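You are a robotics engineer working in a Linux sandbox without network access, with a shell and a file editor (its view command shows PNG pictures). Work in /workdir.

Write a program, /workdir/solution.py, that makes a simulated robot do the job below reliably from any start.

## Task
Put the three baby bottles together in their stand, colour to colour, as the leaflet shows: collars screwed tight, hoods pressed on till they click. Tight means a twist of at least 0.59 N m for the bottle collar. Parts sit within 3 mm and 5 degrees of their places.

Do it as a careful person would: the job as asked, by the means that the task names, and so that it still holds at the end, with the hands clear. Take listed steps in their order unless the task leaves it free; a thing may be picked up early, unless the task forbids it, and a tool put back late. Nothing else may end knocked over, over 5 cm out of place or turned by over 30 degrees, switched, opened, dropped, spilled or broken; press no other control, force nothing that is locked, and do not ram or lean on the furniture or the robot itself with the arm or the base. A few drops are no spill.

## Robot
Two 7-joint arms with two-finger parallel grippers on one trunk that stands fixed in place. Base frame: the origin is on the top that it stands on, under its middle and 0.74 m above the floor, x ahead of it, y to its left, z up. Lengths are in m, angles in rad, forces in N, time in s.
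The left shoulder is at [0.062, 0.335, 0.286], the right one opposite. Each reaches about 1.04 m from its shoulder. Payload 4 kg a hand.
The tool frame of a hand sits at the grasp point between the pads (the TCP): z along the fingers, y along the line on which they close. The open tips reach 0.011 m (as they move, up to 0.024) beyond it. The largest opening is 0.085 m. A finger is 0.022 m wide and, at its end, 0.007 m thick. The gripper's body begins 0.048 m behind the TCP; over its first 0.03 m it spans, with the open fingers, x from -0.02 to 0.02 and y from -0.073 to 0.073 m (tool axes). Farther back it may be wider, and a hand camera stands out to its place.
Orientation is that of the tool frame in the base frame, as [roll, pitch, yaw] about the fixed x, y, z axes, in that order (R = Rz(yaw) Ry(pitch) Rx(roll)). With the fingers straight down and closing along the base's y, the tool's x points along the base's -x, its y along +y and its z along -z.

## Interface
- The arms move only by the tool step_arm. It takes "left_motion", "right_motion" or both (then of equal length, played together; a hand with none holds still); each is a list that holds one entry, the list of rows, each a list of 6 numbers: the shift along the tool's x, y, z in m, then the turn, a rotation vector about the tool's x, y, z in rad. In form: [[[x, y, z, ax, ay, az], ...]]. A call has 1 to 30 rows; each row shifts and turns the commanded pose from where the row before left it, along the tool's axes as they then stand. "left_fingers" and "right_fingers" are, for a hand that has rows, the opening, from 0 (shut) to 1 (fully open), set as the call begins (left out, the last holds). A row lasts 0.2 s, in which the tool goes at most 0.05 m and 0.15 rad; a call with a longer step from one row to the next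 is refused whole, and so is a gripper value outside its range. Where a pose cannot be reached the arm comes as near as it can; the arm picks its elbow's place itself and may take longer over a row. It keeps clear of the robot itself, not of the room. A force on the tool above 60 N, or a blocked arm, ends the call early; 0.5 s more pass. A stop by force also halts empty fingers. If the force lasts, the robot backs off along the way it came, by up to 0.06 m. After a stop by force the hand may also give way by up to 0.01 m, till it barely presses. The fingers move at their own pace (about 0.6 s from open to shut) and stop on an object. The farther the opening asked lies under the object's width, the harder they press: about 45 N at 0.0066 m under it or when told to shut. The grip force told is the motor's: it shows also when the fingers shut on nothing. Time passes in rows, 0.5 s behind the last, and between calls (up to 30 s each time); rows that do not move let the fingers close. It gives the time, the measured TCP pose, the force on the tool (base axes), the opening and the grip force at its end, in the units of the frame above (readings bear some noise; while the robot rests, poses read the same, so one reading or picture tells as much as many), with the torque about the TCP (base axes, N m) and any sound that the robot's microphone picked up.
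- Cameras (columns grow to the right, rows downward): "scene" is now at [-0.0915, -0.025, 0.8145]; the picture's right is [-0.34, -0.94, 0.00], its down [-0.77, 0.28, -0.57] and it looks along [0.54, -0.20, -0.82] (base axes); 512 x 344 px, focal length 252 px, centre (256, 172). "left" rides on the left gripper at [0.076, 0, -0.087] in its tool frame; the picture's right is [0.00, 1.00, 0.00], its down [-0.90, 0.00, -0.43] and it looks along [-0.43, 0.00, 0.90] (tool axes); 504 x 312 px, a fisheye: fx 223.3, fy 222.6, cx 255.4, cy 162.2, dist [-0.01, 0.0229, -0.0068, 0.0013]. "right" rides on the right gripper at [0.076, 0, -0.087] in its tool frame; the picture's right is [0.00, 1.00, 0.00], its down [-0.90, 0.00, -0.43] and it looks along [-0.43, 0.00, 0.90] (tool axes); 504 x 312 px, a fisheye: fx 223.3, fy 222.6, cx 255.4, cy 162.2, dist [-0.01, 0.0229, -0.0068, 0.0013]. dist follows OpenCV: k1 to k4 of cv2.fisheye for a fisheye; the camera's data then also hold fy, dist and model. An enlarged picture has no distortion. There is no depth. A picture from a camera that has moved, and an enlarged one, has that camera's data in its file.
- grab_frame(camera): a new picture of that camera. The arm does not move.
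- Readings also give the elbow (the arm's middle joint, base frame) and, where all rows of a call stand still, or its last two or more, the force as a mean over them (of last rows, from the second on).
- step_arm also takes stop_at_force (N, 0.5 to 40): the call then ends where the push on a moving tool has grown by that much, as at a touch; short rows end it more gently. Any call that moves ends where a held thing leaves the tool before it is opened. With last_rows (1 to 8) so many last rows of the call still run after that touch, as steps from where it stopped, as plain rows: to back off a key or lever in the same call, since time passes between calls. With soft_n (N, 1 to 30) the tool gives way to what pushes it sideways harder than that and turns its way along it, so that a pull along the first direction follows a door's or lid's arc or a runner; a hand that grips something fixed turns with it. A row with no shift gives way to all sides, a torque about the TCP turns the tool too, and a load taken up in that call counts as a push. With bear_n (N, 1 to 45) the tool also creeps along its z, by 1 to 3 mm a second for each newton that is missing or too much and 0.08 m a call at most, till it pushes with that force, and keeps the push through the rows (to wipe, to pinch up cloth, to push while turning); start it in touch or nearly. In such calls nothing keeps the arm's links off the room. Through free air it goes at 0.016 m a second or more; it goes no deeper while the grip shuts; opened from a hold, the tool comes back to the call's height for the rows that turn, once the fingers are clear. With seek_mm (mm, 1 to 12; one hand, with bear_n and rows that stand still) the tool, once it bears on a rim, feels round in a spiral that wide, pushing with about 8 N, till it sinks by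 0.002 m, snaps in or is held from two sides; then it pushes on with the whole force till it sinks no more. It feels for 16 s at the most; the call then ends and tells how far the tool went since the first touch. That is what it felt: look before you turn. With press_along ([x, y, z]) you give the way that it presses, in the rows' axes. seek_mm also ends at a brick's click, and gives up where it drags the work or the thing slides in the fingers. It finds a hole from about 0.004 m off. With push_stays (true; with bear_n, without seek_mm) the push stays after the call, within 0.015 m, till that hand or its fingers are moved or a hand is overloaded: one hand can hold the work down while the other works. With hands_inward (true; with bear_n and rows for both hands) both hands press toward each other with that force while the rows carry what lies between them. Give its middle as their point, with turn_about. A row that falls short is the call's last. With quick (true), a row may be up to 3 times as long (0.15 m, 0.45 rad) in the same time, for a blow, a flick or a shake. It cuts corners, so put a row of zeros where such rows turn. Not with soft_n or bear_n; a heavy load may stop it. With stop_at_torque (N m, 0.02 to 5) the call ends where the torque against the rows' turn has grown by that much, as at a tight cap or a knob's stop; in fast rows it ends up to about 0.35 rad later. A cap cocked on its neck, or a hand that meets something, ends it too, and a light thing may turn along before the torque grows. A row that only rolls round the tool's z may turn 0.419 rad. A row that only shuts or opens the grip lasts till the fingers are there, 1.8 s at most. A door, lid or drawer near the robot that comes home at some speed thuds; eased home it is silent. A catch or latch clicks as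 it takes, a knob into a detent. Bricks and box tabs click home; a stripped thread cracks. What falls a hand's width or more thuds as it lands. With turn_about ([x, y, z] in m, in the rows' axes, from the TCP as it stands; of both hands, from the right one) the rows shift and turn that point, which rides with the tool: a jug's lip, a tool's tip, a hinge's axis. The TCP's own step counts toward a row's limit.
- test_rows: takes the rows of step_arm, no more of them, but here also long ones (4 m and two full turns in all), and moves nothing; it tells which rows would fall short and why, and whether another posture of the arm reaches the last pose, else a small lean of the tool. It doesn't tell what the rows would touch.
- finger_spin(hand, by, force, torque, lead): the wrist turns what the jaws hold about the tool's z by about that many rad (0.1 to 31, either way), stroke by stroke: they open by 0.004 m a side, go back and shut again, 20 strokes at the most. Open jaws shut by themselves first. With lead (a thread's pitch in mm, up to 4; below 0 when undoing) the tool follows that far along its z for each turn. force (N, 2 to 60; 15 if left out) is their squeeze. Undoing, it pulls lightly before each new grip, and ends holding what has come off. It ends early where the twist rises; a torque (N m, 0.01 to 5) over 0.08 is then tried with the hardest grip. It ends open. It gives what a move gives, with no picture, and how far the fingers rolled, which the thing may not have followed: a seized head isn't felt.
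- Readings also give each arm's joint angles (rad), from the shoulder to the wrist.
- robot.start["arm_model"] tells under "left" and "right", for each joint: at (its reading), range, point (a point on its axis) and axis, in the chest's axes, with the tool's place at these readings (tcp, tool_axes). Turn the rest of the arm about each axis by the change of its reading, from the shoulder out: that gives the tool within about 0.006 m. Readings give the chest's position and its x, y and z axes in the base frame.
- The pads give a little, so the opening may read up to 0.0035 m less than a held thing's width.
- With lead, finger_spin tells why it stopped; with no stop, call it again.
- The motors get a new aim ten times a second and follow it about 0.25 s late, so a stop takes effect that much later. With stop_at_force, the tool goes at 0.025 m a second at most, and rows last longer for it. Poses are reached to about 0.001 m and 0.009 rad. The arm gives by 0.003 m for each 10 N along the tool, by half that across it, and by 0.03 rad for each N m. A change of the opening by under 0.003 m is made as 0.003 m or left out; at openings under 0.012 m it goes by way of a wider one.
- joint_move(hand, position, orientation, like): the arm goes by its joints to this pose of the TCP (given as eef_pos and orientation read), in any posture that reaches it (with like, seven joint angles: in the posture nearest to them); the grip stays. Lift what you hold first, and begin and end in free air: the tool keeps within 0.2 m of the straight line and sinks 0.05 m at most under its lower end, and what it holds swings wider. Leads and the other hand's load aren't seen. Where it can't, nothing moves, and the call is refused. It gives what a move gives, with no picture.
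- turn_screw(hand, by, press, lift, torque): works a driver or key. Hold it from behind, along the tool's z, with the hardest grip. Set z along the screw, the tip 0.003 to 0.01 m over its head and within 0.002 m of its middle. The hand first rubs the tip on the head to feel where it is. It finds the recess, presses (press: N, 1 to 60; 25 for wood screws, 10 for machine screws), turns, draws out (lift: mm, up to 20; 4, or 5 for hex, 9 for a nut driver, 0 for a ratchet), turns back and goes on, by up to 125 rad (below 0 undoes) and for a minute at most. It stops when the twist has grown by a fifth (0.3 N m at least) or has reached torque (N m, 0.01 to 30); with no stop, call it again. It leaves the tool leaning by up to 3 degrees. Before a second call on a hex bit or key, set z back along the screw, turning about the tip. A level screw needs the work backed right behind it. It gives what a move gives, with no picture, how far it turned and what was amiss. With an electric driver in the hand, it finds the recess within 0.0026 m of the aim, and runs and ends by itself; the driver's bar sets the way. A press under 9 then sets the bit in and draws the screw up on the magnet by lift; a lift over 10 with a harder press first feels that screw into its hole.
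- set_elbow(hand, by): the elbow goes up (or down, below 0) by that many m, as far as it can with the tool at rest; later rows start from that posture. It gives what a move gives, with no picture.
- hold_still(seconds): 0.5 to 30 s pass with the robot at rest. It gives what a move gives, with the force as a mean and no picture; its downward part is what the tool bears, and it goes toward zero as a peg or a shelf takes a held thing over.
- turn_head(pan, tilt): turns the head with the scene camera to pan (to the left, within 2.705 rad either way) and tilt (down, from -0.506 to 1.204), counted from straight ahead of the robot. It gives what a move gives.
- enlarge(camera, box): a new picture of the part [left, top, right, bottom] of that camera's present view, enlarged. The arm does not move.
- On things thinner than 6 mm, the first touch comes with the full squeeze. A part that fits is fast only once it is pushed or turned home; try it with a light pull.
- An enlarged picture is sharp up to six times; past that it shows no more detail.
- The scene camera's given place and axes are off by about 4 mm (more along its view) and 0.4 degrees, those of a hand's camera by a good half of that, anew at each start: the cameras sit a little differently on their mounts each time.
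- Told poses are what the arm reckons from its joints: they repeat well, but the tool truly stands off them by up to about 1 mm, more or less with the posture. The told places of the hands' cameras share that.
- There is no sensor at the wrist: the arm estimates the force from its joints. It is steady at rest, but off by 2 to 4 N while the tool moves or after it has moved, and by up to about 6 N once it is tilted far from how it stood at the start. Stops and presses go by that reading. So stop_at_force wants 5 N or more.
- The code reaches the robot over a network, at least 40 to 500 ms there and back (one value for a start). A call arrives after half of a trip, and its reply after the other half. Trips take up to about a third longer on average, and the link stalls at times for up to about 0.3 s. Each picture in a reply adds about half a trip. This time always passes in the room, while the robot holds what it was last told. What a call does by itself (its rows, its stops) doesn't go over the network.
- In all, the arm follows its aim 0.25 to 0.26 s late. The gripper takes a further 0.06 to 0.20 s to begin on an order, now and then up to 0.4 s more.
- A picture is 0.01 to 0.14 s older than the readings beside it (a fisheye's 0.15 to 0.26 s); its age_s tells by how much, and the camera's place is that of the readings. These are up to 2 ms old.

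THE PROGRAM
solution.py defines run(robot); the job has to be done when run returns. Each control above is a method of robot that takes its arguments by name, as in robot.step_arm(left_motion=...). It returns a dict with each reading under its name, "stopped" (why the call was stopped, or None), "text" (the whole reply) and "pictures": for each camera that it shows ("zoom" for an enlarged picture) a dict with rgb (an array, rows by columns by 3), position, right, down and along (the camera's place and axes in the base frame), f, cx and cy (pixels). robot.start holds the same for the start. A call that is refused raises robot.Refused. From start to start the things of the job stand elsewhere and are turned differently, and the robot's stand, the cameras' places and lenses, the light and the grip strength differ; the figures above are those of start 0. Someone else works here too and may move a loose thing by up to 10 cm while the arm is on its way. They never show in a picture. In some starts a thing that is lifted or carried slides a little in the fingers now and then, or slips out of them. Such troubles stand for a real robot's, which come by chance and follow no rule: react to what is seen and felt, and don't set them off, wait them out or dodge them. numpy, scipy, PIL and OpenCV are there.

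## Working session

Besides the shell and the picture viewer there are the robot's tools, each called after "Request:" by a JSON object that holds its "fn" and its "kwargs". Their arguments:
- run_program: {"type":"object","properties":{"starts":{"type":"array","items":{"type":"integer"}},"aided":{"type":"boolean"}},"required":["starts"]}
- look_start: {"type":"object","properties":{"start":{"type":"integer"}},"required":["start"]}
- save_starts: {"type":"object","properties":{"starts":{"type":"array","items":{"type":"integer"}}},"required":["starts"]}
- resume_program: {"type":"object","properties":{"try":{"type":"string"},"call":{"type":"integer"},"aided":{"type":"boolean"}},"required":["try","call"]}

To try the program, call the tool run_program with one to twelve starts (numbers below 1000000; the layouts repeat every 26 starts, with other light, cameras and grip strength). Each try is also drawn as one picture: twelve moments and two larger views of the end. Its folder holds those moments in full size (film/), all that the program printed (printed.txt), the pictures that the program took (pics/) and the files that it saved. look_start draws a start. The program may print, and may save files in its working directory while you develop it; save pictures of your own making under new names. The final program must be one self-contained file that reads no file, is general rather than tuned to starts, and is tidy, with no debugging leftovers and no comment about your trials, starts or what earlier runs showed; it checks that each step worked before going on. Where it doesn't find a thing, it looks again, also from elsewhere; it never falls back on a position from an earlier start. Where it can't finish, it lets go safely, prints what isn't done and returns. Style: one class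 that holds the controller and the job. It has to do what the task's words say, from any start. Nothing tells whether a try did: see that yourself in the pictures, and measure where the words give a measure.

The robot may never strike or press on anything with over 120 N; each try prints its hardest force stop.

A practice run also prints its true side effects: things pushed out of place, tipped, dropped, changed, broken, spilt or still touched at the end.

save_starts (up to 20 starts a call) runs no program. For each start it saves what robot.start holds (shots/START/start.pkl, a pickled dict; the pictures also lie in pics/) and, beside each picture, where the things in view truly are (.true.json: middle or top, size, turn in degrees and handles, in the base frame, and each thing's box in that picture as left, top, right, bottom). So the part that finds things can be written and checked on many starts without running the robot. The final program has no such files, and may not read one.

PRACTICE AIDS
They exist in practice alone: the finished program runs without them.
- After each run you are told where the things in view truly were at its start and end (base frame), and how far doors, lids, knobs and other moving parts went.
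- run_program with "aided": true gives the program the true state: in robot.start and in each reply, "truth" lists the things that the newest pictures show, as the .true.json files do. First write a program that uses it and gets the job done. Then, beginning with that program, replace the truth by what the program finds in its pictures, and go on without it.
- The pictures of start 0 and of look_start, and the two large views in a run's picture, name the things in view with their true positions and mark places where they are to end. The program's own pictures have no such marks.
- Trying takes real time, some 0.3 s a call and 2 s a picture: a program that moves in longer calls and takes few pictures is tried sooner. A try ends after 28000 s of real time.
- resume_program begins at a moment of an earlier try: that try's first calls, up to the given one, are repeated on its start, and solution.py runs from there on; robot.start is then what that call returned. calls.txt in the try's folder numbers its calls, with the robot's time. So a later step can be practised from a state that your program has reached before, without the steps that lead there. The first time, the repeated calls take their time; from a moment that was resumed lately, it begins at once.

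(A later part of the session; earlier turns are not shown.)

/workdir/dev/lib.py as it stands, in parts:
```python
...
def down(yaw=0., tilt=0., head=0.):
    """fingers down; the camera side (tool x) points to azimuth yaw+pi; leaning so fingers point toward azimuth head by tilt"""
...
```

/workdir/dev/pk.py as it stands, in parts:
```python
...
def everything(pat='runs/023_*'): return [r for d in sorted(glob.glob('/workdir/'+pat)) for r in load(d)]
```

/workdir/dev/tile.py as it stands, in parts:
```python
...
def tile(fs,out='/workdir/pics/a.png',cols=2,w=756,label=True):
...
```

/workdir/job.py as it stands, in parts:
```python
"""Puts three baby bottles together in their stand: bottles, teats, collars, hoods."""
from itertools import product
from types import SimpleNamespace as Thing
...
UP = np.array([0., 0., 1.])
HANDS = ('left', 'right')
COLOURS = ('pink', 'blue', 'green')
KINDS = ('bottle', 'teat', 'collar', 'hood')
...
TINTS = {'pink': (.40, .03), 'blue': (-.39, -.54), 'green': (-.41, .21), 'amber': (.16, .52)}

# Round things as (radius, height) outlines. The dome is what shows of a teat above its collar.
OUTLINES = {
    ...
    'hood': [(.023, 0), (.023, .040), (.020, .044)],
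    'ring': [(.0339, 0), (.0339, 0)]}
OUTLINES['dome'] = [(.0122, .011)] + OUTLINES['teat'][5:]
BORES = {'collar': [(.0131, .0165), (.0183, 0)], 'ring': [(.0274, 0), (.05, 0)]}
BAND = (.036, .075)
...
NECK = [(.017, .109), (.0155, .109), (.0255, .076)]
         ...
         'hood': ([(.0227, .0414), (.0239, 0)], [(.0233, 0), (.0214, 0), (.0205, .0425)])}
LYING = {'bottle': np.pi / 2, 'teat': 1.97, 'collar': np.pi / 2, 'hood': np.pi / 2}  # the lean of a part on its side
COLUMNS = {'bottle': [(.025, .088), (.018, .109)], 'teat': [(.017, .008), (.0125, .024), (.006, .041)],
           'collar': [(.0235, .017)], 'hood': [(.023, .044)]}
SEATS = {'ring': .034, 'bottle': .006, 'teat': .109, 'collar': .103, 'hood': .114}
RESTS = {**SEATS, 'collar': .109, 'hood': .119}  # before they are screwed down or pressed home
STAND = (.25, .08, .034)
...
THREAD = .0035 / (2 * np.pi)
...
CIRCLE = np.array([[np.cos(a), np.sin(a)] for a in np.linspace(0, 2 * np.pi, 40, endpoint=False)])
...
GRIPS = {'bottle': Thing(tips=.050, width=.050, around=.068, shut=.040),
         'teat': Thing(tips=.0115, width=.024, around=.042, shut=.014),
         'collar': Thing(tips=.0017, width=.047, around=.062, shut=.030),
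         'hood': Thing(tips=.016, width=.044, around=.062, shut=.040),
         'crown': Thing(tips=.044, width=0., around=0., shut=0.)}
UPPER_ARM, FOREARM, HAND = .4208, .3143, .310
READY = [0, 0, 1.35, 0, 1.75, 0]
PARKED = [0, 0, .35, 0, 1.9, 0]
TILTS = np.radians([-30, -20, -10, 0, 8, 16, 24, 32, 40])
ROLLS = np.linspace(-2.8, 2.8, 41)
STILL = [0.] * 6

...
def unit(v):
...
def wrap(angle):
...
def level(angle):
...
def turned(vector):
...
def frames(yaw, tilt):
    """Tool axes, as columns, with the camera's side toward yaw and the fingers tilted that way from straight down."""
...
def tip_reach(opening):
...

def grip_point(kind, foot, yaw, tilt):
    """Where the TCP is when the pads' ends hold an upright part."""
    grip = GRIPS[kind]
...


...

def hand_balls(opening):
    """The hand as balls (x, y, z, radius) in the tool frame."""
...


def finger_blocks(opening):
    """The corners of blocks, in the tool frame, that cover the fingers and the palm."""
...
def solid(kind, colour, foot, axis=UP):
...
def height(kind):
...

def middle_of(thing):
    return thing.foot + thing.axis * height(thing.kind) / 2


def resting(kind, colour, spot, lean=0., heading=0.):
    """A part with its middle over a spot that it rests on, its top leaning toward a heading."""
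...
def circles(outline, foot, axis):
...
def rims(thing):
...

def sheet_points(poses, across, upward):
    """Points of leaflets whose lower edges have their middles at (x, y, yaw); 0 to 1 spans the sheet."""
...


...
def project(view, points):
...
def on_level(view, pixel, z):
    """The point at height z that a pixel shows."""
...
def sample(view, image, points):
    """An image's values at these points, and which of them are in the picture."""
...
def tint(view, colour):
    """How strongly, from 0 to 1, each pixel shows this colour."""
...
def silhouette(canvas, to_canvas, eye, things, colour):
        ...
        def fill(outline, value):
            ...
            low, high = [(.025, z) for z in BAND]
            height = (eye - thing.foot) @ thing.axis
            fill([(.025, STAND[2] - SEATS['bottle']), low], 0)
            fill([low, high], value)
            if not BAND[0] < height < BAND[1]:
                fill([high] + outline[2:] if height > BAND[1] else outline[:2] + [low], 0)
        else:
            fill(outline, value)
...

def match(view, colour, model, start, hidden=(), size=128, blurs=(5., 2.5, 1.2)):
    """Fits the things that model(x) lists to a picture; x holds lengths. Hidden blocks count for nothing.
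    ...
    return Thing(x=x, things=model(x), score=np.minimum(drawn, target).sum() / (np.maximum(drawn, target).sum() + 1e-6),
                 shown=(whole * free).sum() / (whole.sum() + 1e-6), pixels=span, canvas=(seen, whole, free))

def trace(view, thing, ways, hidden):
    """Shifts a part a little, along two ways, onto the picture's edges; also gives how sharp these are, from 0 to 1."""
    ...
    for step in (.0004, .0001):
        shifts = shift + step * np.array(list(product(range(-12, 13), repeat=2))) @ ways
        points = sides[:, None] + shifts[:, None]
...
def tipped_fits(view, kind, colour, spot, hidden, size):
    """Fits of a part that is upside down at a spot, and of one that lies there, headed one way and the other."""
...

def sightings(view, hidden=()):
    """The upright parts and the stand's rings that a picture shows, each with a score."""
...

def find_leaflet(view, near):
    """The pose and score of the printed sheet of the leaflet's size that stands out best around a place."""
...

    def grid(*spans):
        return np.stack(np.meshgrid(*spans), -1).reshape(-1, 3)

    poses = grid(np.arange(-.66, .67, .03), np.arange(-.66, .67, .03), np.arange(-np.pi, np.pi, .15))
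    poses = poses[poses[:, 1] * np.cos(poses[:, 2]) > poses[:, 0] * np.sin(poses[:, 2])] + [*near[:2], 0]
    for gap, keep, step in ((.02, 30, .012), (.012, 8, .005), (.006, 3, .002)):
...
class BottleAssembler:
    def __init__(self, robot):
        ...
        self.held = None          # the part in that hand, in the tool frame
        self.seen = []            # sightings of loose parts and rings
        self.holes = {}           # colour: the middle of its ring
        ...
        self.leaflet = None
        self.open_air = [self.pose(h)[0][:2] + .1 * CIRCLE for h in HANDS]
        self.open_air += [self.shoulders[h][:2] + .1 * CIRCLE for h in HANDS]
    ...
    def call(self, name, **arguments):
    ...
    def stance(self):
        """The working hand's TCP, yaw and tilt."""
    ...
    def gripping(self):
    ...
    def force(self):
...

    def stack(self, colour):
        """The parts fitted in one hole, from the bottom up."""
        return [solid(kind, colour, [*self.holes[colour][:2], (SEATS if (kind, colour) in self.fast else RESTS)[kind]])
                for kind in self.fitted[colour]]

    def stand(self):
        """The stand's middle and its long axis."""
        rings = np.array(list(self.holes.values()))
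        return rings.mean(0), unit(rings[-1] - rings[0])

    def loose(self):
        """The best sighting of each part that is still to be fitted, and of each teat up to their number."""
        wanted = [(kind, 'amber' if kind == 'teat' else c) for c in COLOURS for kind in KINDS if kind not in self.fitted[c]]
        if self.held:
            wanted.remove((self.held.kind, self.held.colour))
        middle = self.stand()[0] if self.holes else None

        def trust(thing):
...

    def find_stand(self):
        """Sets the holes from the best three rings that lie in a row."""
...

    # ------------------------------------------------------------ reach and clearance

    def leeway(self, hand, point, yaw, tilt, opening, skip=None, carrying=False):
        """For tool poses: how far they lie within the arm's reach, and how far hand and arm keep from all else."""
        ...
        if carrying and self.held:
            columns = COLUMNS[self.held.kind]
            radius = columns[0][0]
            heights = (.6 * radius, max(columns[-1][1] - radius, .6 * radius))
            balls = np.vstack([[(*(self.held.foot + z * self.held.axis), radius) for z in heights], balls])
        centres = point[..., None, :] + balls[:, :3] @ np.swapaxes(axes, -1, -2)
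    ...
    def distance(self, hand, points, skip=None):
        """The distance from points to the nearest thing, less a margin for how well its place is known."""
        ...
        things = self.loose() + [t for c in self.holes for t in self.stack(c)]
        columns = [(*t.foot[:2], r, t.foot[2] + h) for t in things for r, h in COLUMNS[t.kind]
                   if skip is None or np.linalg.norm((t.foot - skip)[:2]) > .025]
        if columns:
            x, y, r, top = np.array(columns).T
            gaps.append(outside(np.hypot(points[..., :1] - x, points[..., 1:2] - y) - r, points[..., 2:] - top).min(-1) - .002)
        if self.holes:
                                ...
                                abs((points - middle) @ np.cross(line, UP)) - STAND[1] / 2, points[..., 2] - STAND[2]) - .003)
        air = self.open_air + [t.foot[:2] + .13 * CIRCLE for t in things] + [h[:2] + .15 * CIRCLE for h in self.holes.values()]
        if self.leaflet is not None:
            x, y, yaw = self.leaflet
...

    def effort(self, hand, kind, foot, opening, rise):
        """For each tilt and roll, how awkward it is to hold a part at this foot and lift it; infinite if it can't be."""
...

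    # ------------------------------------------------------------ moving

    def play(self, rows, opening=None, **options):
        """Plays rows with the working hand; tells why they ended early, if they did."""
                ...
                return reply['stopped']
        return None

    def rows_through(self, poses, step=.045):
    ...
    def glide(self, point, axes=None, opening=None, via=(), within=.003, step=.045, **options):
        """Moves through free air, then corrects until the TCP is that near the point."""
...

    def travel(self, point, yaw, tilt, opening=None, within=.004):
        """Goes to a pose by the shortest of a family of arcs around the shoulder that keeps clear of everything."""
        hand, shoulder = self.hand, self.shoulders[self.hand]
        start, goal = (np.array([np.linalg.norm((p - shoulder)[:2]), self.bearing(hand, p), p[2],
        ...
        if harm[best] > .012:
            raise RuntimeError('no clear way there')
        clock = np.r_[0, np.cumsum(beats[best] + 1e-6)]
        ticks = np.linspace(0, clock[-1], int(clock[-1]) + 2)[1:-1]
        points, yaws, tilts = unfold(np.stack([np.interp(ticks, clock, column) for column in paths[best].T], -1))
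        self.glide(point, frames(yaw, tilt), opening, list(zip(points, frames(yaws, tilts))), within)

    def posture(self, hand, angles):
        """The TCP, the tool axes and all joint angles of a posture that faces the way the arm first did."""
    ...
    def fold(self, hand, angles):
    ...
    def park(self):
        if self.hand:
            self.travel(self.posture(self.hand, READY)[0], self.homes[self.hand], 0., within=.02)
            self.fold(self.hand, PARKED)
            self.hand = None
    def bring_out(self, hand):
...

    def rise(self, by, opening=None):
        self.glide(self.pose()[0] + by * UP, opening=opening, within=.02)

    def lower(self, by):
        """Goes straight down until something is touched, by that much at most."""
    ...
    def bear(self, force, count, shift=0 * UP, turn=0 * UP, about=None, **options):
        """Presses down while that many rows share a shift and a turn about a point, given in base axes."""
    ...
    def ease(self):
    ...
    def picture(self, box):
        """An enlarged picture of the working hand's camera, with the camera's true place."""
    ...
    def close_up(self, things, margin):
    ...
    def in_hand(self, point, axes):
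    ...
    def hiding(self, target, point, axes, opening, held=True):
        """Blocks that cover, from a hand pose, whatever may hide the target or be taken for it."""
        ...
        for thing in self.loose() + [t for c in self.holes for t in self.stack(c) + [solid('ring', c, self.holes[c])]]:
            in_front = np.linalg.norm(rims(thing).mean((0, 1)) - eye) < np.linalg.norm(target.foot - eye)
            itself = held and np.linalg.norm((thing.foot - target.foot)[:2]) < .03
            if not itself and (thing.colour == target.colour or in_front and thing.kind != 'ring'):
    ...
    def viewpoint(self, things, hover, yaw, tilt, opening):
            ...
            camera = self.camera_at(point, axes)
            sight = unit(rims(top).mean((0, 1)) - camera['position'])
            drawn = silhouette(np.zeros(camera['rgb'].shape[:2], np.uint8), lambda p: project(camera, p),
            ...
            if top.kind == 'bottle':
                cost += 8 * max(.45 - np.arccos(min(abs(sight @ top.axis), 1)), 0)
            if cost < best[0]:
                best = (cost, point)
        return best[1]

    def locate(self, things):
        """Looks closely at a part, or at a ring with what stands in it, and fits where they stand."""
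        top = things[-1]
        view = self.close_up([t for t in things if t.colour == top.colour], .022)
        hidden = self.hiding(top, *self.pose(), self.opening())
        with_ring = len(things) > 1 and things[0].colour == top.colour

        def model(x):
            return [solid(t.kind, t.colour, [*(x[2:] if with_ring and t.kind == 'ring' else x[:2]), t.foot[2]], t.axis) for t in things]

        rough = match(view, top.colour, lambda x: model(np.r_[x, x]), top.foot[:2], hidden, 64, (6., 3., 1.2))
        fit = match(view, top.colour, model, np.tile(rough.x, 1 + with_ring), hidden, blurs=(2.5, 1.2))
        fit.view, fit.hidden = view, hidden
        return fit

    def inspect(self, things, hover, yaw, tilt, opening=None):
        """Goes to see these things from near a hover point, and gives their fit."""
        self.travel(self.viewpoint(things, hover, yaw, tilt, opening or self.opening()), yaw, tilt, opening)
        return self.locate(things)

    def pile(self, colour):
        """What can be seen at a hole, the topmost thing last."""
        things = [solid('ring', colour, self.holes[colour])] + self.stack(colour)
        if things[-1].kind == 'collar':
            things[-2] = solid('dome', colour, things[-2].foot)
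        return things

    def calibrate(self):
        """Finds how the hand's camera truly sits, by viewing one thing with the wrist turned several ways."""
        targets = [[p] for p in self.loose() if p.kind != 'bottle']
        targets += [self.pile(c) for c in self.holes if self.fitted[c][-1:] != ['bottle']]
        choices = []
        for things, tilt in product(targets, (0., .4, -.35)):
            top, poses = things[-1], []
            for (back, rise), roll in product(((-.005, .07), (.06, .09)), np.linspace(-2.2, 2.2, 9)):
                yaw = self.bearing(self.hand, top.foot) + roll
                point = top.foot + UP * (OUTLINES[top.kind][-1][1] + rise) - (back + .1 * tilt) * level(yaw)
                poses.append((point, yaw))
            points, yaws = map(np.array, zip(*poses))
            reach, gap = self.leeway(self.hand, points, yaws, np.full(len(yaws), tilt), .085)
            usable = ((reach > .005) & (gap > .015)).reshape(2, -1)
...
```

```bash
cd /workdir && python3 - <<'E'
s=open('job.py').read()
def rep(a,b,n=1):
    global s
    assert s.count(a)>=1,a
    s=s.replace(a,b) if n==0 else s.replace(a,b,n)
def between(a,b,new):
    global s
    i=s.index(a); j=s.index(b,i); s=s[:i]+new+s[j:]
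rep("from itertools import product","from itertools import combinations_with_replacement, product")
rep("[(.0339, 0), (.0339, 0)]","[(.0336, 0), (.0336, 0)]"); rep("[(.0274, 0), (.05, 0)]","[(.0273, 0), (.05, 0)]")
rep("TILTS = np.radians([-30, -20, -10, 0, 8, 16, 24, 32, 40])\n","TILTS = np.radians([-30, -20, -10, 0, 8, 16, 24, 32, 40])\nWIDE_TILTS = np.radians(np.arange(-45, 61, 5))\n")
between("def grip_point(","def hand_balls",'''def grip_point(part, yaw, tilt):
    """Where the TCP is when the pads' ends hold a part."""
    grip, corner = GRIPS[part.kind], .006 * np.cos(tilt) + .011 * abs(np.sin(tilt))
    pinch = part.foot + part.axis * (grip.tips + .006)
    lift = corner - .006 if upright(part) else np.maximum(corner + .002 - pinch[2], 0)
    return pinch + UP * np.asarray(lift)[..., None] - frames(yaw, tilt)[..., 2] * (tip_reach(grip.width) - .006)


def screw_point(foot, yaw, tilt):
    """Where the TCP is when the pads cover the whole rim of a collar on its bottle."""
    return grip_point(solid('collar', None, foot - UP * (.0047 + .011 * abs(np.sin(tilt)))), yaw, tilt)


''')
rep('''def middle_of(thing):
    return thing.foot + thing.axis * height(thing.kind) / 2
''','''def upright(thing):
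    return thing.axis[2] > .9


def heading_of(thing):
    return np.arctan2(thing.axis[1], thing.axis[0])


def middle_of(thing):
    return thing.foot + thing.axis * height(thing.kind) / 2


def apart(one, other):
    """How far two things' middles are from each other, seen from above."""
    return np.linalg.norm((middle_of(one) - middle_of(other))[:2])


def columns(thing):
    """Upright cylinders (x, y, radius, top) that cover a part."""
    if upright(thing):
        return [(*thing.foot[:2], r, thing.foot[2] + z) for r, z in COLUMNS[thing.kind]]
    return [(*(thing.foot + thing.axis * share * height(thing.kind))[:2], COLUMNS[thing.kind][0][0], rims(thing)[..., 2].max())
            for share in (.15, .5, .85)]
''')
rep("    'ring': [(.0336, 0), (.0336, 0)]}","    'ring': [(.0336, 0), (.0336, 0)],\n    'crown': [(.02, 0), (.02, 0)]}")
rep("'crown': Thing(tips=.044,","'crown': Thing(tips=0.,")
rep("The dome is what shows of a teat above its collar.","The dome is what shows of a teat above its collar; the crown is a hood's top.")
rep('''def sheet_points(''','''def grid(*spans):
    return np.stack(np.meshgrid(*spans), -1).reshape(-1, len(spans))


def sheet_points(''')
rep('''    def grid(*spans):
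        return np.stack(np.meshgrid(*spans), -1).reshape(-1, 3)

''','')
rep("step * np.array(list(product(range(-12, 13), repeat=2))) @ ways","step * grid(range(-12, 13), range(-12, 13)) @ ways")
rep(", pixels=span, canvas=(seen, whole, free))",", pixels=span)")
rep("            height = (eye - thing.foot) @ thing.axis\n","            viewer = (eye - thing.foot) @ thing.axis\n")
rep("BAND[0] < height < BAND[1]","BAND[0] < viewer < BAND[1]"); rep("if height > BAND[1]","if viewer > BAND[1]")
rep("            fill([(.025, STAND[2] - SEATS['bottle']), low], 0)\n","            fill([(.025, STAND[2] - SEATS['bottle']), low], 0)\n")
between("def sightings(","def find_leaflet",'''def sightings(view, wanted, fallen=(), hidden=()):
    """The stand's rings and the wanted parts that a picture shows, each with a score. Fallen ones may lie any way up."""
    middles = {'bottle': .052, 'teat': .012, 'collar': .012, 'hood': .024, 'ring': SEATS['ring']}
    found = []
    for colour in TINTS:
        kinds = [kind for kind in KINDS if (kind, colour) in wanted] + ['ring'] * (colour in COLOURS)
        _, _, boxes, centres = cv2.connectedComponentsWithStats((tint(view, colour) > .3).astype(np.uint8))
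        for box, centre in zip(boxes[1:], centres[1:]):
            spot = on_level(view, centre, .03)
            width = max(box[2:4]) / np.ptp(project(view, circles([(.005, 0)], spot, UP))[0], axis=0).max() * .01
            if not kinds or box[4] < 12 or not .02 < width < .13 or np.hypot(*spot[:2]) > 1.3:
                continue
            fits = []
            for kind in kinds:
                start = on_level(view, centre, middles[kind])[:2]
                if kind == 'bottle':
                    start += .012 * unit(start - view['position'][:2])
                z = SEATS['ring'] * (kind == 'ring')
                fits.append(match(view, colour, lambda x: [solid(kind, colour, [*x, z])], start, hidden, 48, (1.2,)))
                if (kind, colour) in fallen and fits[-1].shown > .4:
                    for fit in tipped_fits(view, kind, colour, on_level(view, centre, .018) * [1, 1, 0], hidden, 48):
                        fit.score -= .05
                        fits.append(fit)
            fit = max(fits, key=lambda f: f.score * (f.shown > .6))
            if fit.score > .5 and fit.shown > .6:
                thing = fit.things[0]
                thing.score = fit.score - .3 * (1 - fit.shown) - 1.5 / fit.pixels
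                found.append(thing)
    return found


''')
between("        self.seen = []            #","        self.open_air = [",'''        self.unparked = list(HANDS)
        self.seen = []            # sightings of loose parts and rings
        self.phantoms = []        # sightings that a close look did not bear out
        self.fallen = set()       # (kind, colour) of the parts that may not stand upright
        self.places = []          # spots on the table where parts have stood
        self.holes = {}           # colour: the middle of its ring
        self.centres = {}         # colour: the foot of the topmost thing at its hole, as last seen
        self.fitted = {c: [] for c in COLOURS}
        self.unsure = set()       # the colours whose topmost part is still to be checked
        self.turned = dict.fromkeys(COLOURS, 0.)  # how far each collar has been screwed
        self.fast = set()         # (kind, colour) of the collars that are tight and the hoods that have clicked
        self.setbacks = 0         # since the last step that worked
        self.dice = np.random.default_rng(0)
        self.sounds = ''
        self.leaflet = None
''')
between("    def stack(self","    def stand(self",'''    def stack(self, colour):
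        """The parts fitted in one hole, from the bottom up."""
        feet = {**RESTS, 'collar': max(RESTS['collar'] - THREAD * self.turned[colour], SEATS['collar'])}
        return [solid(kind, colour, [*self.holes[colour][:2], (SEATS if (kind, colour) in self.fast else feet)[kind]])
                for kind in self.fitted[colour]]

    def pile(self, colour):
        """What can be seen at a hole, the topmost thing last."""
        things = [solid('ring', colour, self.holes[colour])] + self.stack(colour)
        if things[-1].kind == 'collar':
            things[-2] = solid('dome', colour, things[-2].foot)
        return things

    def seat(self, kind, colour):
        return solid(kind, colour, [*self.holes[colour][:2], SEATS[kind]])

''')
between("    def loose(self","    def find_stand",'''    def wanted(self):
        """(kind, colour) of each part that is neither fitted nor held."""
        wanted = [(kind, 'amber' if kind == 'teat' else c) for c in COLOURS for kind in KINDS if kind not in self.fitted[c]]
        if self.held:
            wanted.remove((self.held.kind, self.held.colour))
        return wanted

    def loose(self):
        """The best sighting of each wanted part."""
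        middle = self.stand()[0] if self.holes else None

        def trust(thing):
            remote = 0 if middle is None else max(0, np.linalg.norm(thing.foot - middle) - .65)
            return thing.score - remote - .1 * sum(apart(thing, t) < .025 and thing.kind == t.kind for t in self.phantoms)

        wanted, parts = self.wanted(), []
        for thing in sorted((t for t in self.seen if (t.kind, t.colour) in wanted), key=trust, reverse=True):
            if (thing.kind, thing.colour) in wanted and trust(thing) > .48 and all(apart(thing, p) > .03 for p in parts):
                wanted.remove((thing.kind, thing.colour))
                parts.append(thing)
        return parts

    def all_found(self):
        return bool(self.holes) and len(self.loose()) == len(self.wanted())

    def forget(self, part):
        self.seen = [t for t in self.seen if apart(t, part) > .03]

    def remember(self, part):
        self.forget(part)
        part.score = 2.
        self.seen.append(part)

''')
rep('''    # ------------------------------------------------------------ reach and clearance
''','''    def follow_stand(self, view):
        """Moves the holes if a picture shows their colours clearly better somewhere near than where they were."""
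        marks = {'ring': (.0305, 0), 'bottle': (.015, .055), 'collar': (.018, .011), 'hood': (.012, .022)}
        middle, line = self.stand()
        moves = grid(np.arange(-.12, .121, .006), np.arange(-.12, .121, .006), np.arange(-.6, .61, .06))
        lines, scores, holes = level(np.arctan2(line[1], line[0]) + moves[:, 2]), 0, {}
        for colour, hole in self.holes.items():
            holes[colour] = middle + moves * [1, 1, 0] + lines * ((hole - middle) @ line)
            points = [circles([marks[t.kind]], t.foot - hole, UP)[0, ::4] for t in self.pile(colour) if t.colour == colour]
            scores += sample(view, tint(view, colour), holes[colour][:, None] + np.concatenate(points))[0].mean(1)
        if scores.max() > 1.3 * scores[(abs(moves) < [.013, .013, .07]).all(1)].max() + .1:
            self.holes, self.centres = {c: holes[c][scores.argmax()] for c in holes}, {}

    def free_spots(self, part):
        """Spots on the table that have room for a part and the hand."""
        spots = np.array([(a + b) / 2 for a, b in combinations_with_replacement(self.places, 2)])
        room = np.min([self.distance(hand, spots + .01 * UP, part if part.foot[2] < .06 else None) for hand in HANDS], axis=0)
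        chosen = []
        for i in np.argsort(.1 * np.linalg.norm(spots - self.stand()[0], axis=1) - np.minimum(room, .11)):
            if room[i] > .04 and all(np.linalg.norm(spots[i] - spot) > .06 for spot in chosen):
                chosen.append(spots[i])
        return chosen[:10]

    # ------------------------------------------------------------ reach and clearance
''')
rep('''            columns = COLUMNS[self.held.kind]
            radius = columns[0][0]
            heights = (.6 * radius, max(columns[-1][1] - radius, .6 * radius))
''','''            radius = COLUMNS[self.held.kind][0][0]
            heights = (.6 * radius, max(height(self.held.kind) - radius, .6 * radius))
''')
rep('''        columns = [(*t.foot[:2], r, t.foot[2] + h) for t in things for r, h in COLUMNS[t.kind]
                   if skip is None or np.linalg.norm((t.foot - skip)[:2]) > .025]
        if columns:
            x, y, r, top = np.array(columns).T
''','''        covers = [column for t in things if skip is None or apart(t, skip) > .025 for column in columns(t)]
        if covers:
            x, y, r, top = np.array(covers).T
''')
rep("        air = self.open_air + [t.foot[:2] + .13 * CIRCLE for t in things] + [h[:2] + .15 * CIRCLE for h in self.holes.values()]\n",
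    "        air = self.open_air + [spot[:2] + .13 * CIRCLE for spot in self.places + [t.foot for t in things]]\n        air += [hole[:2] + .15 * CIRCLE for hole in self.holes.values()]\n")
between("    def effort(self","    # ------------------------------------------------------------ moving",'''    def effort(self, hand, part, opening, rise, tilts=TILTS):
        """The yaws that suit a part, and for each tilt and yaw how awkward it is to hold and lift it.

        After setbacks the costs are shuffled a little, so that other ways get tried."""
        bearing = self.bearing(hand, middle_of(part))
        rolls = ROLLS if abs(part.axis[2]) > .9 else wrap(heading_of(part) - bearing + np.array([0, np.pi]))
        tilt, roll = np.meshgrid(tilts, rolls, indexing='ij')
        point = grip_point(part, bearing + roll, tilt)
        reach, gap = np.min([self.leeway(hand, point + z * UP, bearing + roll, tilt, opening, part) for z in (0, rise)], axis=0)
        cost = (3 * abs(tilt) - tilt * (tilt < 0) + .1 * roll ** 2 + 15 * (np.minimum(reach, gap) < 0)
                + 3 * np.maximum(1 - gap / .025, 0) ** 2 + 1.5 * np.maximum(1 - reach / .025, 0) ** 2
                + .5 * np.clip(self.setbacks - 1, 0, 3) * self.dice.random(tilt.shape))
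        return bearing + rolls, np.where((reach > -.006) & (gap > -.002), cost, np.inf)

    def switch_cost(self, hand):
        return .6 * (hand != self.hand) + .6 * (hand not in self.mount_errors)

    def plan(self, part, seat):
        """The easiest arm, tilt and yaws that take a part from where it stands to a seat."""
        grip = GRIPS[part.kind]
        plans = []
        for hand in HANDS:
            takes, take = self.effort(hand, part, grip.around, .13 if part.kind == 'bottle' else .08)
            gives, give = self.effort(hand, seat, grip.width + .012, .13 if part.kind == 'bottle' else .07)
            plans += [Thing(cost=a.min() + b.min() + self.switch_cost(hand), hand=hand, tilt=tilt,
                            take=takes[a.argmin()], give=gives[b.argmin()]) for tilt, a, b in zip(TILTS, take, give)]
        return min(plans, key=lambda p: p.cost)

    def plan_aside(self, part, seat):
        """The easiest way to stand a part on a free spot from which it can go to its seat; an upturned one is laid down."""
        opening, upturned = GRIPS[part.kind].around + .006, part.axis[2] < -.9
        turns = WIDE_TILTS - WIDE_TILTS[:, None]
        plans = [Thing(cost=np.inf)]
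        for spot in self.free_spots(part):
            standing = resting(part.kind, part.colour, spot)
            onward = self.plan(standing, seat).cost
            for hand in HANDS:
                takes, take = self.effort(hand, part, opening, .07, WIDE_TILTS)
                gives, give = self.effort(hand, standing, opening, .08, WIDE_TILTS)
                give = give + (give[:, None] if upturned else np.zeros((len(give), 1, 1)))
                leans = np.arctan2(level(takes) @ part.axis, part.axis[2])
                misses = 3 * abs(abs(turns[..., None]) - 1.6) + 0 * leans if upturned else abs(turns[..., None] - leans)
                costs = np.where(misses < .42, take[:, None] + give.min(-1)[..., None] + 8 * misses, np.inf)
                a, b, yaw = np.unravel_index(costs.argmin(), costs.shape)
                plans.append(Thing(cost=costs.min() + onward + self.switch_cost(hand), hand=hand, take=takes[yaw],
                                   tilt=WIDE_TILTS[a], place=(spot, gives[give[a, b].argmin()], WIDE_TILTS[b])))
        return min(plans, key=lambda p: p.cost)

    def plan_strokes(self, colour):
        """The easiest arm and tilt to screw a collar with, and the yaws between which it can turn."""
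        plans = []
        for hand in HANDS:
            yaws, efforts = self.effort(hand, self.seat('collar', colour), .058, .05)
            for tilt, costs in zip(TILTS, efforts):
                for low, high in product(range(len(yaws)), repeat=2):
                    if 4 <= high - low <= 28:
                        cost = costs[low:high + 1].max() + 3 / (yaws[high] - yaws[low]) + self.switch_cost(hand)
                        plans.append((cost, hand, tilt, yaws[high], yaws[low]))
        cost, hand, tilt, first, last = min(plans)
        return Thing(cost=cost, hand=hand, tilt=tilt, first=first, last=last)

''')
rep('''    def travel(self, point, yaw, tilt, opening=None, within=.004):
        """Goes to a pose by the shortest of a family of arcs around the shoulder that keeps clear of everything."""
''','''    def route(self, point, yaw, tilt, opening):
        """The poses on the way to a pose, along the shortest of a family of arcs around the shoulder that keeps clear."""
''')
rep("""            raise RuntimeError('no clear way there')
""","""            return None
""")
rep("""        self.glide(point, frames(yaw, tilt), opening, list(zip(points, frames(yaws, tilts))), within)
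""",'''        return list(zip(points, frames(yaws, tilts)))

    def travel(self, point, yaw, tilt, opening=None, within=.004):
        """Goes to a pose without touching anything, if need be by way of the ready pose."""
        way = self.route(point, yaw, tilt, opening)
        if way is None and self.go_ready():
            way = self.route(point, yaw, tilt, opening)
        if way is None:
            raise RuntimeError('there is no clear way for the arm')
        self.glide(point, frames(yaw, tilt), opening, way, within)

    def go_ready(self):
        point, yaw = self.posture(self.hand, READY)[0], self.homes[self.hand]
        way = self.route(point, yaw, 0., None)
        if way is not None:
            self.glide(point, frames(yaw, 0.), via=way, within=np.inf)
        return way is not None
''')
rep('''            self.travel(self.posture(self.hand, READY)[0], self.homes[self.hand], 0., within=.02)
''','''            if not self.go_ready():
                self.rise(max(.38 - self.pose()[0][2], .01))
                self.fold(self.hand, READY)
''')
rep('''    def rise(self, by, opening=None):
        self.glide(self.pose()[0] + by * UP, opening=opening, within=.02)
''','''    def rise(self, by):
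        self.glide(self.pose()[0] + by * UP, within=np.inf)
''')
rep("np.linalg.norm(rims(thing).mean((0, 1)) - eye) < np.linalg.norm(target.foot - eye)","np.linalg.norm(middle_of(thing) - eye) < np.linalg.norm(target.foot - eye)")
rep("itself = held and np.linalg.norm((thing.foot - target.foot)[:2]) < .03","itself = held and apart(thing, target) < .03")
rep("sight = unit(rims(top).mean((0, 1)) - camera['position'])","sight = unit(middle_of(top) - camera['position'])")
rep("""                cost += 8 * max(.45 - np.arccos(min(abs(sight @ top.axis), 1)), 0)
""","""                cost += 8 * max(.45 - np.arccos(min(abs(sight @ top.axis), 1)), 0)
                cost += 3 * (1 - sample(camera, free, circles(NECK[:1], top.foot, top.axis))[0].mean())
""")
i=s.index("    def locate(self")
s=s[:i]+'''    def locate(self, things):
        """Looks closely at a part, or at a ring with what stands in it, and fits where they stand."""
        top = things[-1]
        loose = len(things) == 1 and top.kind != 'ring'
        margin = .05 if loose and (top.kind, top.colour) in self.fallen else .022
        view = self.close_up([t for t in things if t.colour == top.colour], margin)
        hidden = self.hiding(top, *self.pose(), self.opening())
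        with_ring = len(things) > 1 and things[0].colour == top.colour

        def model(x):
            return [solid(t.kind, t.colour, [*(x[2:] if with_ring and t.kind == 'ring' else x[:2]), t.foot[2]], t.axis)
                    for t in things]

        rough = match(view, top.colour, lambda x: model(np.r_[x, x]), top.foot[:2], hidden, 64, (6., 3., 1.2))
        fits = [match(view, top.colour, model, np.tile(rough.x, 1 + with_ring), hidden, blurs=(2.5, 1.2))]
        if with_ring and top.kind == 'bottle':
            fits[0].things[-1].foot[:2] = fits[0].x[2:]
        if loose and (top.kind, top.colour) in self.fallen:
            spot = middle_of(fits[0].things[0]) * [1, 1, 0]
            fits = [match(view, top.colour, lambda x: [solid(top.kind, top.colour, [*x, 0])], spot[:2], hidden)]
            fits += tipped_fits(view, top.kind, top.colour, spot, hidden, 128)
        for fit in fits:
            fit.eye, fit.sharpness = view['position'], 1.
            if top.kind != 'ring':
                traced, fit.sharpness = trace(view, fit.things[-1], np.eye(3)[:2], hidden)
                if top.kind in CLEAR and upright(traced) and fit.sharpness > CLEAR[top.kind]:
                    fit.things[-1] = traced
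        return max(fits, key=lambda f: f.score + f.sharpness / 3 + .01 * upright(f.things[-1]))

    def inspect(self, things, hover, yaw, tilt, opening=None):
        """Goes to see these things from near a hover point, and gives their fit."""
        self.travel(self.viewpoint(things, hover, yaw, tilt, opening or self.opening()), yaw, tilt, opening)
        return self.locate(things)

    def calibrate(self):
        """Finds how the hand's camera truly sits, by viewing one thing with the wrist turned several ways."""
        targets = [[p] for p in self.loose() if p.kind != 'bottle' and (p.kind, p.colour) not in self.fallen]
        targets += [self.pile(c) for c in self.holes if self.fitted[c][-1:] != ['bottle'] and c not in self.unsure]
        choices = []
        for things, tilt in product(targets, (0., .4, -.35)):
            top, poses = things[-1], []
            for (back, rise), roll in product(((-.005, .07), (.06, .09)), np.linspace(-2.2, 2.2, 9)):
                yaw = self.bearing(self.hand, top.foot) + roll
                poses.append((top.foot + UP * (height(top.kind) + rise) - (back + .1 * tilt) * level(yaw), yaw))
            points, yaws = map(np.array, zip(*poses))
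            reach, gap = self.leeway(self.hand, points, yaws, np.full(len(yaws), tilt), .085)
            usable = ((reach > .005) & (gap > .015)).reshape(2, -1)
            worth = usable.sum() - 8 * abs(tilt) + 2 * (top.kind in ('ring', 'collar')) + 4 * self.setbacks * self.dice.random()
            if usable.any(1).all():
                rounds = [np.flatnonzero(row) + len(row) * i for i, row in enumerate(usable)]
                picks = {i for r in rounds for i in r[np.round(np.linspace(0, len(r) - 1, 3)).astype(int)]}
                choices.append((worth, things, tilt, [poses[i] for i in sorted(picks, key=lambda i: (i % 9, i))]))
        if not choices:
            raise RuntimeError('there is nothing in reach to check the camera on')
        _, things, tilt, poses = max(choices, key=lambda c: c[0])
        system, sides = [np.c_[np.diag([.1] * 3 + [.05] * 3), np.zeros((6, 2))]], [np.zeros(6)]
        for point, yaw in poses:
            self.travel(point, yaw, tilt, .085)
            fit = self.locate(things)
            if fit.score < (.55 if things[-1].kind == 'ring' else .68):
                self.lost(things[-1])
            things, axes = fit.things, self.pose()[1]
            if fit.shown > .8:
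                sight = middle_of(things[-1]) - fit.eye
                onto_level = np.c_[np.eye(2), -sight[:2] / sight[2]] @ axes
                system.append(np.c_[onto_level, onto_level @ np.cross(np.eye(3), sight @ axes).T, -np.eye(2)])
                sides.append(-things[-1].foot[:2])
        system, sides = np.vstack(system), np.concatenate(sides)
        errors = np.linalg.lstsq(system, sides, rcond=None)[0]
        if len(sides) < 12 or abs(system @ errors - sides)[6:].max() > .001 + .0003 * self.setbacks:
            raise RuntimeError('the views for checking the camera disagree')
        self.mount_errors[self.hand] = errors[:6]

    def gauge(self, lifted):
        """Measures how the held part sits between the fingers: across them as it is taken, and later how far it slid."""
        if self.held.kind == 'bottle':
            return
        point, axes = self.pose()
        was = self.in_hand(point, axes)
        view = self.close_up([was], .014)
        hidden = self.hiding(was, point, axes, self.opening(), held=False)
        ways = np.array([axes[:, 1], was.axis if lifted else np.cross(axes[:, 1], was.axis)])
        fit = match(view, was.colour, lambda x: [solid(was.kind, was.colour, was.foot + x @ ways, was.axis)], [0, 0], hidden)
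        if was.kind in CLEAR:
            traced, sharpness = trace(view, fit.things[0] if lifted and fit.score > .7 else was, ways, hidden)
            if sharpness > CLEAR[was.kind]:
                fit.things, fit.score = [traced], 1.
        if fit.score > .7:
            self.held.foot = (fit.things[0].foot - point) @ axes

    def survey(self, pan):
        """Looks over the table with the scene camera."""
        self.park()
        self.call('turn_head', pan=float(np.clip(pan, -2.7, 2.7)), tilt=1.05)
        whole = self.call('grab_frame', camera='scene')['pictures']['scene']
        size = np.tile(whole['rgb'].shape[1::-1], 2)
        boxes = [(size * [x, y, x + .4, y + .4]).astype(int).tolist() for x, y in product((0, .3, .6), repeat=2)]
        views = [dict(self.call('enlarge', camera='scene', box=box)['pictures']['zoom']) for box in boxes]
        if self.leaflet is None:
            sure = [t for view in views for t in sightings(view, self.wanted()) if t.kind in ('collar', 'hood', 'ring')]
            spots = self.places or [t.foot for t in sorted(sure, key=lambda t: -t.score)[:12]]
            if spots:
                pose, score = find_leaflet(whole, np.median(spots, axis=0))
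                self.leaflet = pose if score > .7 else None
        if self.holes and self.setbacks:
            self.follow_stand(whole)
        for view in views:
            self.note(view)

    def note(self, view, hidden=()):
        """Keeps what a picture shows of loose parts."""
        hidden = list(hidden) + [rims(t) for c in self.holes for t in self.stack(c)]
        if self.leaflet is not None:
            hidden += [sheet_points(self.leaflet, np.array([a, a + .25] * 2), np.array([0, 0, 1, 1.])) for a in np.arange(4) / 4]
        self.seen += sightings(view, self.wanted(), self.fallen, hidden)
        if not self.holes:
            self.find_stand()

    def look_from(self, hand, bearing, far, tilt):
        """Looks over the table with a hand's camera, if the arm can get there."""
        point = self.shoulders[hand] * [1, 1, 0] + far * level(bearing) + .42 * UP
        reach, gap = self.leeway(hand, point, np.array(bearing), np.array(tilt), .085)
        if reach > 0 and gap > .01:
            self.bring_out(hand)
            way = self.route(point, bearing, tilt, .085)
            if way is not None:
                self.glide(point, frames(bearing, tilt), .085, way, within=np.inf)
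                point, axes = self.pose()
                size = np.tile(self.lenses[hand]['rgb'].shape[1::-1], 2)
                for x, y in product((.1, .45), (0, .33)):
                    view = self.picture(size * [x, y, x + .45, y + .5])
                    self.note(view, [point + block @ axes.T for block in finger_blocks(self.opening())])

    def looks(self):
        """Looks over the table from one place after another."""
        self.survey(self.first_pan)
        for side in (.8, -.8):
            if self.leaflet is None and not self.places:
                self.survey(self.first_pan + side)
        yield
        known = [t.foot for t in self.loose()] + list(self.holes.values())
        middle = np.median(known, axis=0) if known else np.zeros(3)
        for hand in sorted(HANDS, key=lambda h: np.linalg.norm(self.shoulders[h] - middle)):
            for side, (far, tilt) in product((0, .7, -.7), ((.33, .05), (.45, .5))):
                yield self.look_from(hand, self.bearing(hand, middle) + side + .2 * self.setbacks * self.dice.normal(), far, tilt)
        for side in (.8, -.8):
            yield self.survey(self.first_pan + side)

    def search(self):
        """Finds the stand and the loose parts anew."""
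        self.seen = []
        for _ in self.looks():
            if self.all_found():
                break
            if self.setbacks:
                found = [(p.kind, p.colour) for p in self.loose()]
                self.fallen |= {key for key in self.wanted() if found.count(key) < self.wanted().count(key)}
        if not self.holes:
            raise RuntimeError('the stand is not to be seen')
        self.places = self.places or [p.foot for p in self.loose() if upright(p)] + [self.stand()[0] * [1, 1, 0]]

    def lost(self, thing):
        self.phantoms.append(thing)
        if self.setbacks:
            self.fallen.add((thing.kind, thing.colour))
        raise RuntimeError(f'the {thing.colour} {thing.kind} is not where it had been seen')

    # ------------------------------------------------------------ handling parts

    def confirm(self, part, yaw, tilt):
        """Looks closely at a loose part, and gives it as it truly stands or lies, if that is about as expected."""
        hover = grip_point(part, yaw, tilt) + UP * (.09 if part.kind == 'bottle' else .07)
        fit = self.inspect([part], hover, yaw, tilt, GRIPS[part.kind].around)
        found = fit.things[0]
        if fit.score < .68 or fit.shown < .5 or apart(found, part) > .06:
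            self.lost(part)
        self.forget(part)
        self.remember(found)
        return found if apart(found, part) < .02 and found.axis @ part.axis > .995 else None

    def grasp(self, part, yaw, tilt, spare=0.):
        """Shuts the fingers on a part, coming from above; spare is how far off its place and width may be."""
        grip, point = GRIPS[part.kind], grip_point(part, yaw, tilt)
        if self.leeway(self.hand, point, np.array(yaw), np.array(tilt), grip.around, part)[1] < -.004:
            self.remember(part)
            raise RuntimeError(f'there is no room for the fingers at the {part.kind}')
        over = rims(part)[..., 2].max() + .012 - (point + frames(yaw, tilt)[:, 2] * tip_reach(grip.width))[2]
        self.travel(point + (over + spare) * UP, yaw, tilt, grip.around + spare, within=.002)
        self.glide(point, frames(yaw, tilt), within=.001, stop_at_force=12)
        self.play([STILL] * 2, grip.shut)
        if not self.gripping() or abs(self.opening() - grip.width) > .005 + spare:
            self.play([STILL], grip.around + spare)
            raise RuntimeError(f'the fingers missed the {part.kind}')
        point, axes = self.pose()
        self.held = solid(part.kind, part.colour, (part.foot - point) @ axes * [1, 0, 1], part.axis @ axes)
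        self.held.place = (middle_of(part) * [1, 1, 0], yaw, tilt)
        self.forget(part)

    def held_foot(self):
        if not self.gripping():
            raise RuntimeError(f'the {self.held.kind} has slipped out')
        return self.in_hand(*self.pose()).foot

    def let_go(self):
        self.play([STILL], max(self.opening(), GRIPS[self.held.kind].width) + .012)
        self.held = None

    def set_down(self):
        """Sets the held part down at its place on the table."""
        spot, yaw, tilt = self.held.place
        part = self.in_hand(0 * UP, frames(yaw, tilt))
        self.travel(spot - middle_of(part) * [1, 1, 0] + UP * (.05 - rims(part)[..., 2].min()), yaw, tilt)
        self.lower(.052)
        self.held_foot()
        self.let_go()
        lean = min((0, LYING[part.kind], np.pi), key=lambda lean: abs(np.arccos(np.clip(part.axis[2], -1, 1)) - lean))
        self.remember(resting(part.kind, part.colour, spot, lean, heading_of(part)))
        self.fallen.add((part.kind, part.colour))
        self.rise(.08)

    def set_aside(self, part, seat):
        """Moves a part that lies, sits askew or is out of one arm's range to where it can be taken the usual way."""
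        plan = self.plan_aside(part, seat)
        self.work_with(plan)
        if part.foot[2] < .06:
            part = self.confirm(part, plan.take, plan.tilt)
        if part:
            self.grasp(part, plan.take, plan.tilt, spare=.012)
            self.held.place = plan.place
            self.rise(.06)
            self.set_down()

    def align(self, spot):
        """Brings the held part right above a spot."""
        for _ in range(6):
            miss = (spot - self.held_foot()) * [1, 1, 0]
            if np.linalg.norm(miss) < .0005:
                break
            self.play([[*(miss @ self.pose()[1]), 0, 0, 0], STILL, STILL])

    def view_hole(self, colour, hover, yaw, tilt, opening=None):
        """Looks at a hole, and gives the topmost thing there as it is seen, or None if it is not there."""
        fit = self.inspect(self.pile(colour), hover, yaw, tilt, opening)
        if fit.score < .5 or fit.score + fit.sharpness / 2 < .85:
            return None
        shift = (fit.things[0].foot - self.holes[colour]) * [1, 1, 0]
        if fit.things[-1].kind != 'teat' or colour not in self.unsure:
            self.holes[colour] = self.holes[colour] + shift
        return fit.things[-1]

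    def aim_at_hole(self, colour, hover, yaw, tilt, opening=None):
        """Looks at a hole and gives the foot of the topmost thing there."""
        top = self.view_hole(colour, hover, yaw, tilt, opening)
        if top is None:
            if self.fitted[colour] and (self.fitted[colour][-1], colour) not in self.fast:
                self.unsure.add(colour)
            raise RuntimeError(f'the {colour} place in the stand looks wrong')
        self.centres[colour] = top.foot
        return top.foot.copy()

    def review(self, colour, hover, yaw, tilt):
        """Checks that the topmost part at a hole sits in its place; one that doesn't counts as loose again."""
        expected, known = self.stack(colour)[-1], self.centres.get(colour)
        expected.foot[:2] = expected.foot[:2] if known is None else known[:2]
        top = self.view_hole(colour, hover, yaw, tilt)
        self.unsure.discard(colour)
        limit = (.006 if expected.kind == 'hood' else .004) + .003 * (known is None)
        if (expected.kind, colour) in self.fast or top and apart(top, expected) < limit:
            return
        self.fitted[colour].pop()
        self.fallen.add((expected.kind, expected.colour))
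        if top is None or apart(top, expected) > .025:
            raise RuntimeError(f'the {expected.kind} is not in the {colour} place')
        self.remember(top)

    def put(self, colour, yaw, tilt):
        """Sets the held part in its place at the hole of this colour."""
        kind, axes = self.held.kind, frames(yaw, tilt)
        top, rim, slack = {'bottle': (.045, .034, .015), 'teat': (.118, .115, .003),
                           'collar': (.15, .118, .004), 'hood': (.15, .122, .004)}[kind]
        for offset in (0, 0, .0012, -.0012):
            hover = np.r_[self.holes[colour][:2], max(top + .03, .135)] - axes @ self.held.foot
            spot = self.aim_at_hole(colour, hover, yaw, tilt) * [1, 1, 0] + offset * level(yaw + self.setbacks * np.pi / 2)
            self.held_foot()
            self.gauge(lifted=True)
            over = spot - axes @ self.held.foot
            self.glide(over + (top + .012) * UP, axes, via=[(np.r_[over[:2], self.pose()[0][2]], axes)], within=.002, step=.02)
            self.glide(over + (rim + .007) * UP, axes, step=.02, stop_at_force=12)
            self.align(spot)
            self.sounds = ''
            self.lower(self.held_foot()[2] - RESTS[kind] + .003)
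            if self.held_foot()[2] < RESTS[kind] + slack:
                break
            self.rise(top + .025 - self.held_foot()[2])
        else:
            raise RuntimeError(f'the {kind} does not go in')
        if kind == 'hood':
            self.press_home(colour, 26)
        self.let_go()
        self.fitted[colour].append(kind)
        self.unsure.add(colour)
        self.rise(.075)
        self.review(colour, self.pose()[0], yaw, tilt)

    def press_home(self, colour, force):
        self.bear(force, 10)
        self.ease()
        if 'snap' in self.sounds or 'click' in self.sounds:
            self.fast.add(('hood', colour))

    def snap(self, colour):
        """Presses on the top of a hood with the shut fingers until it clicks."""
        crown = solid('crown', colour, self.stack(colour)[-1].foot + height('hood') * UP)
        plan = self.plan(crown, crown)
        self.work_with(plan)
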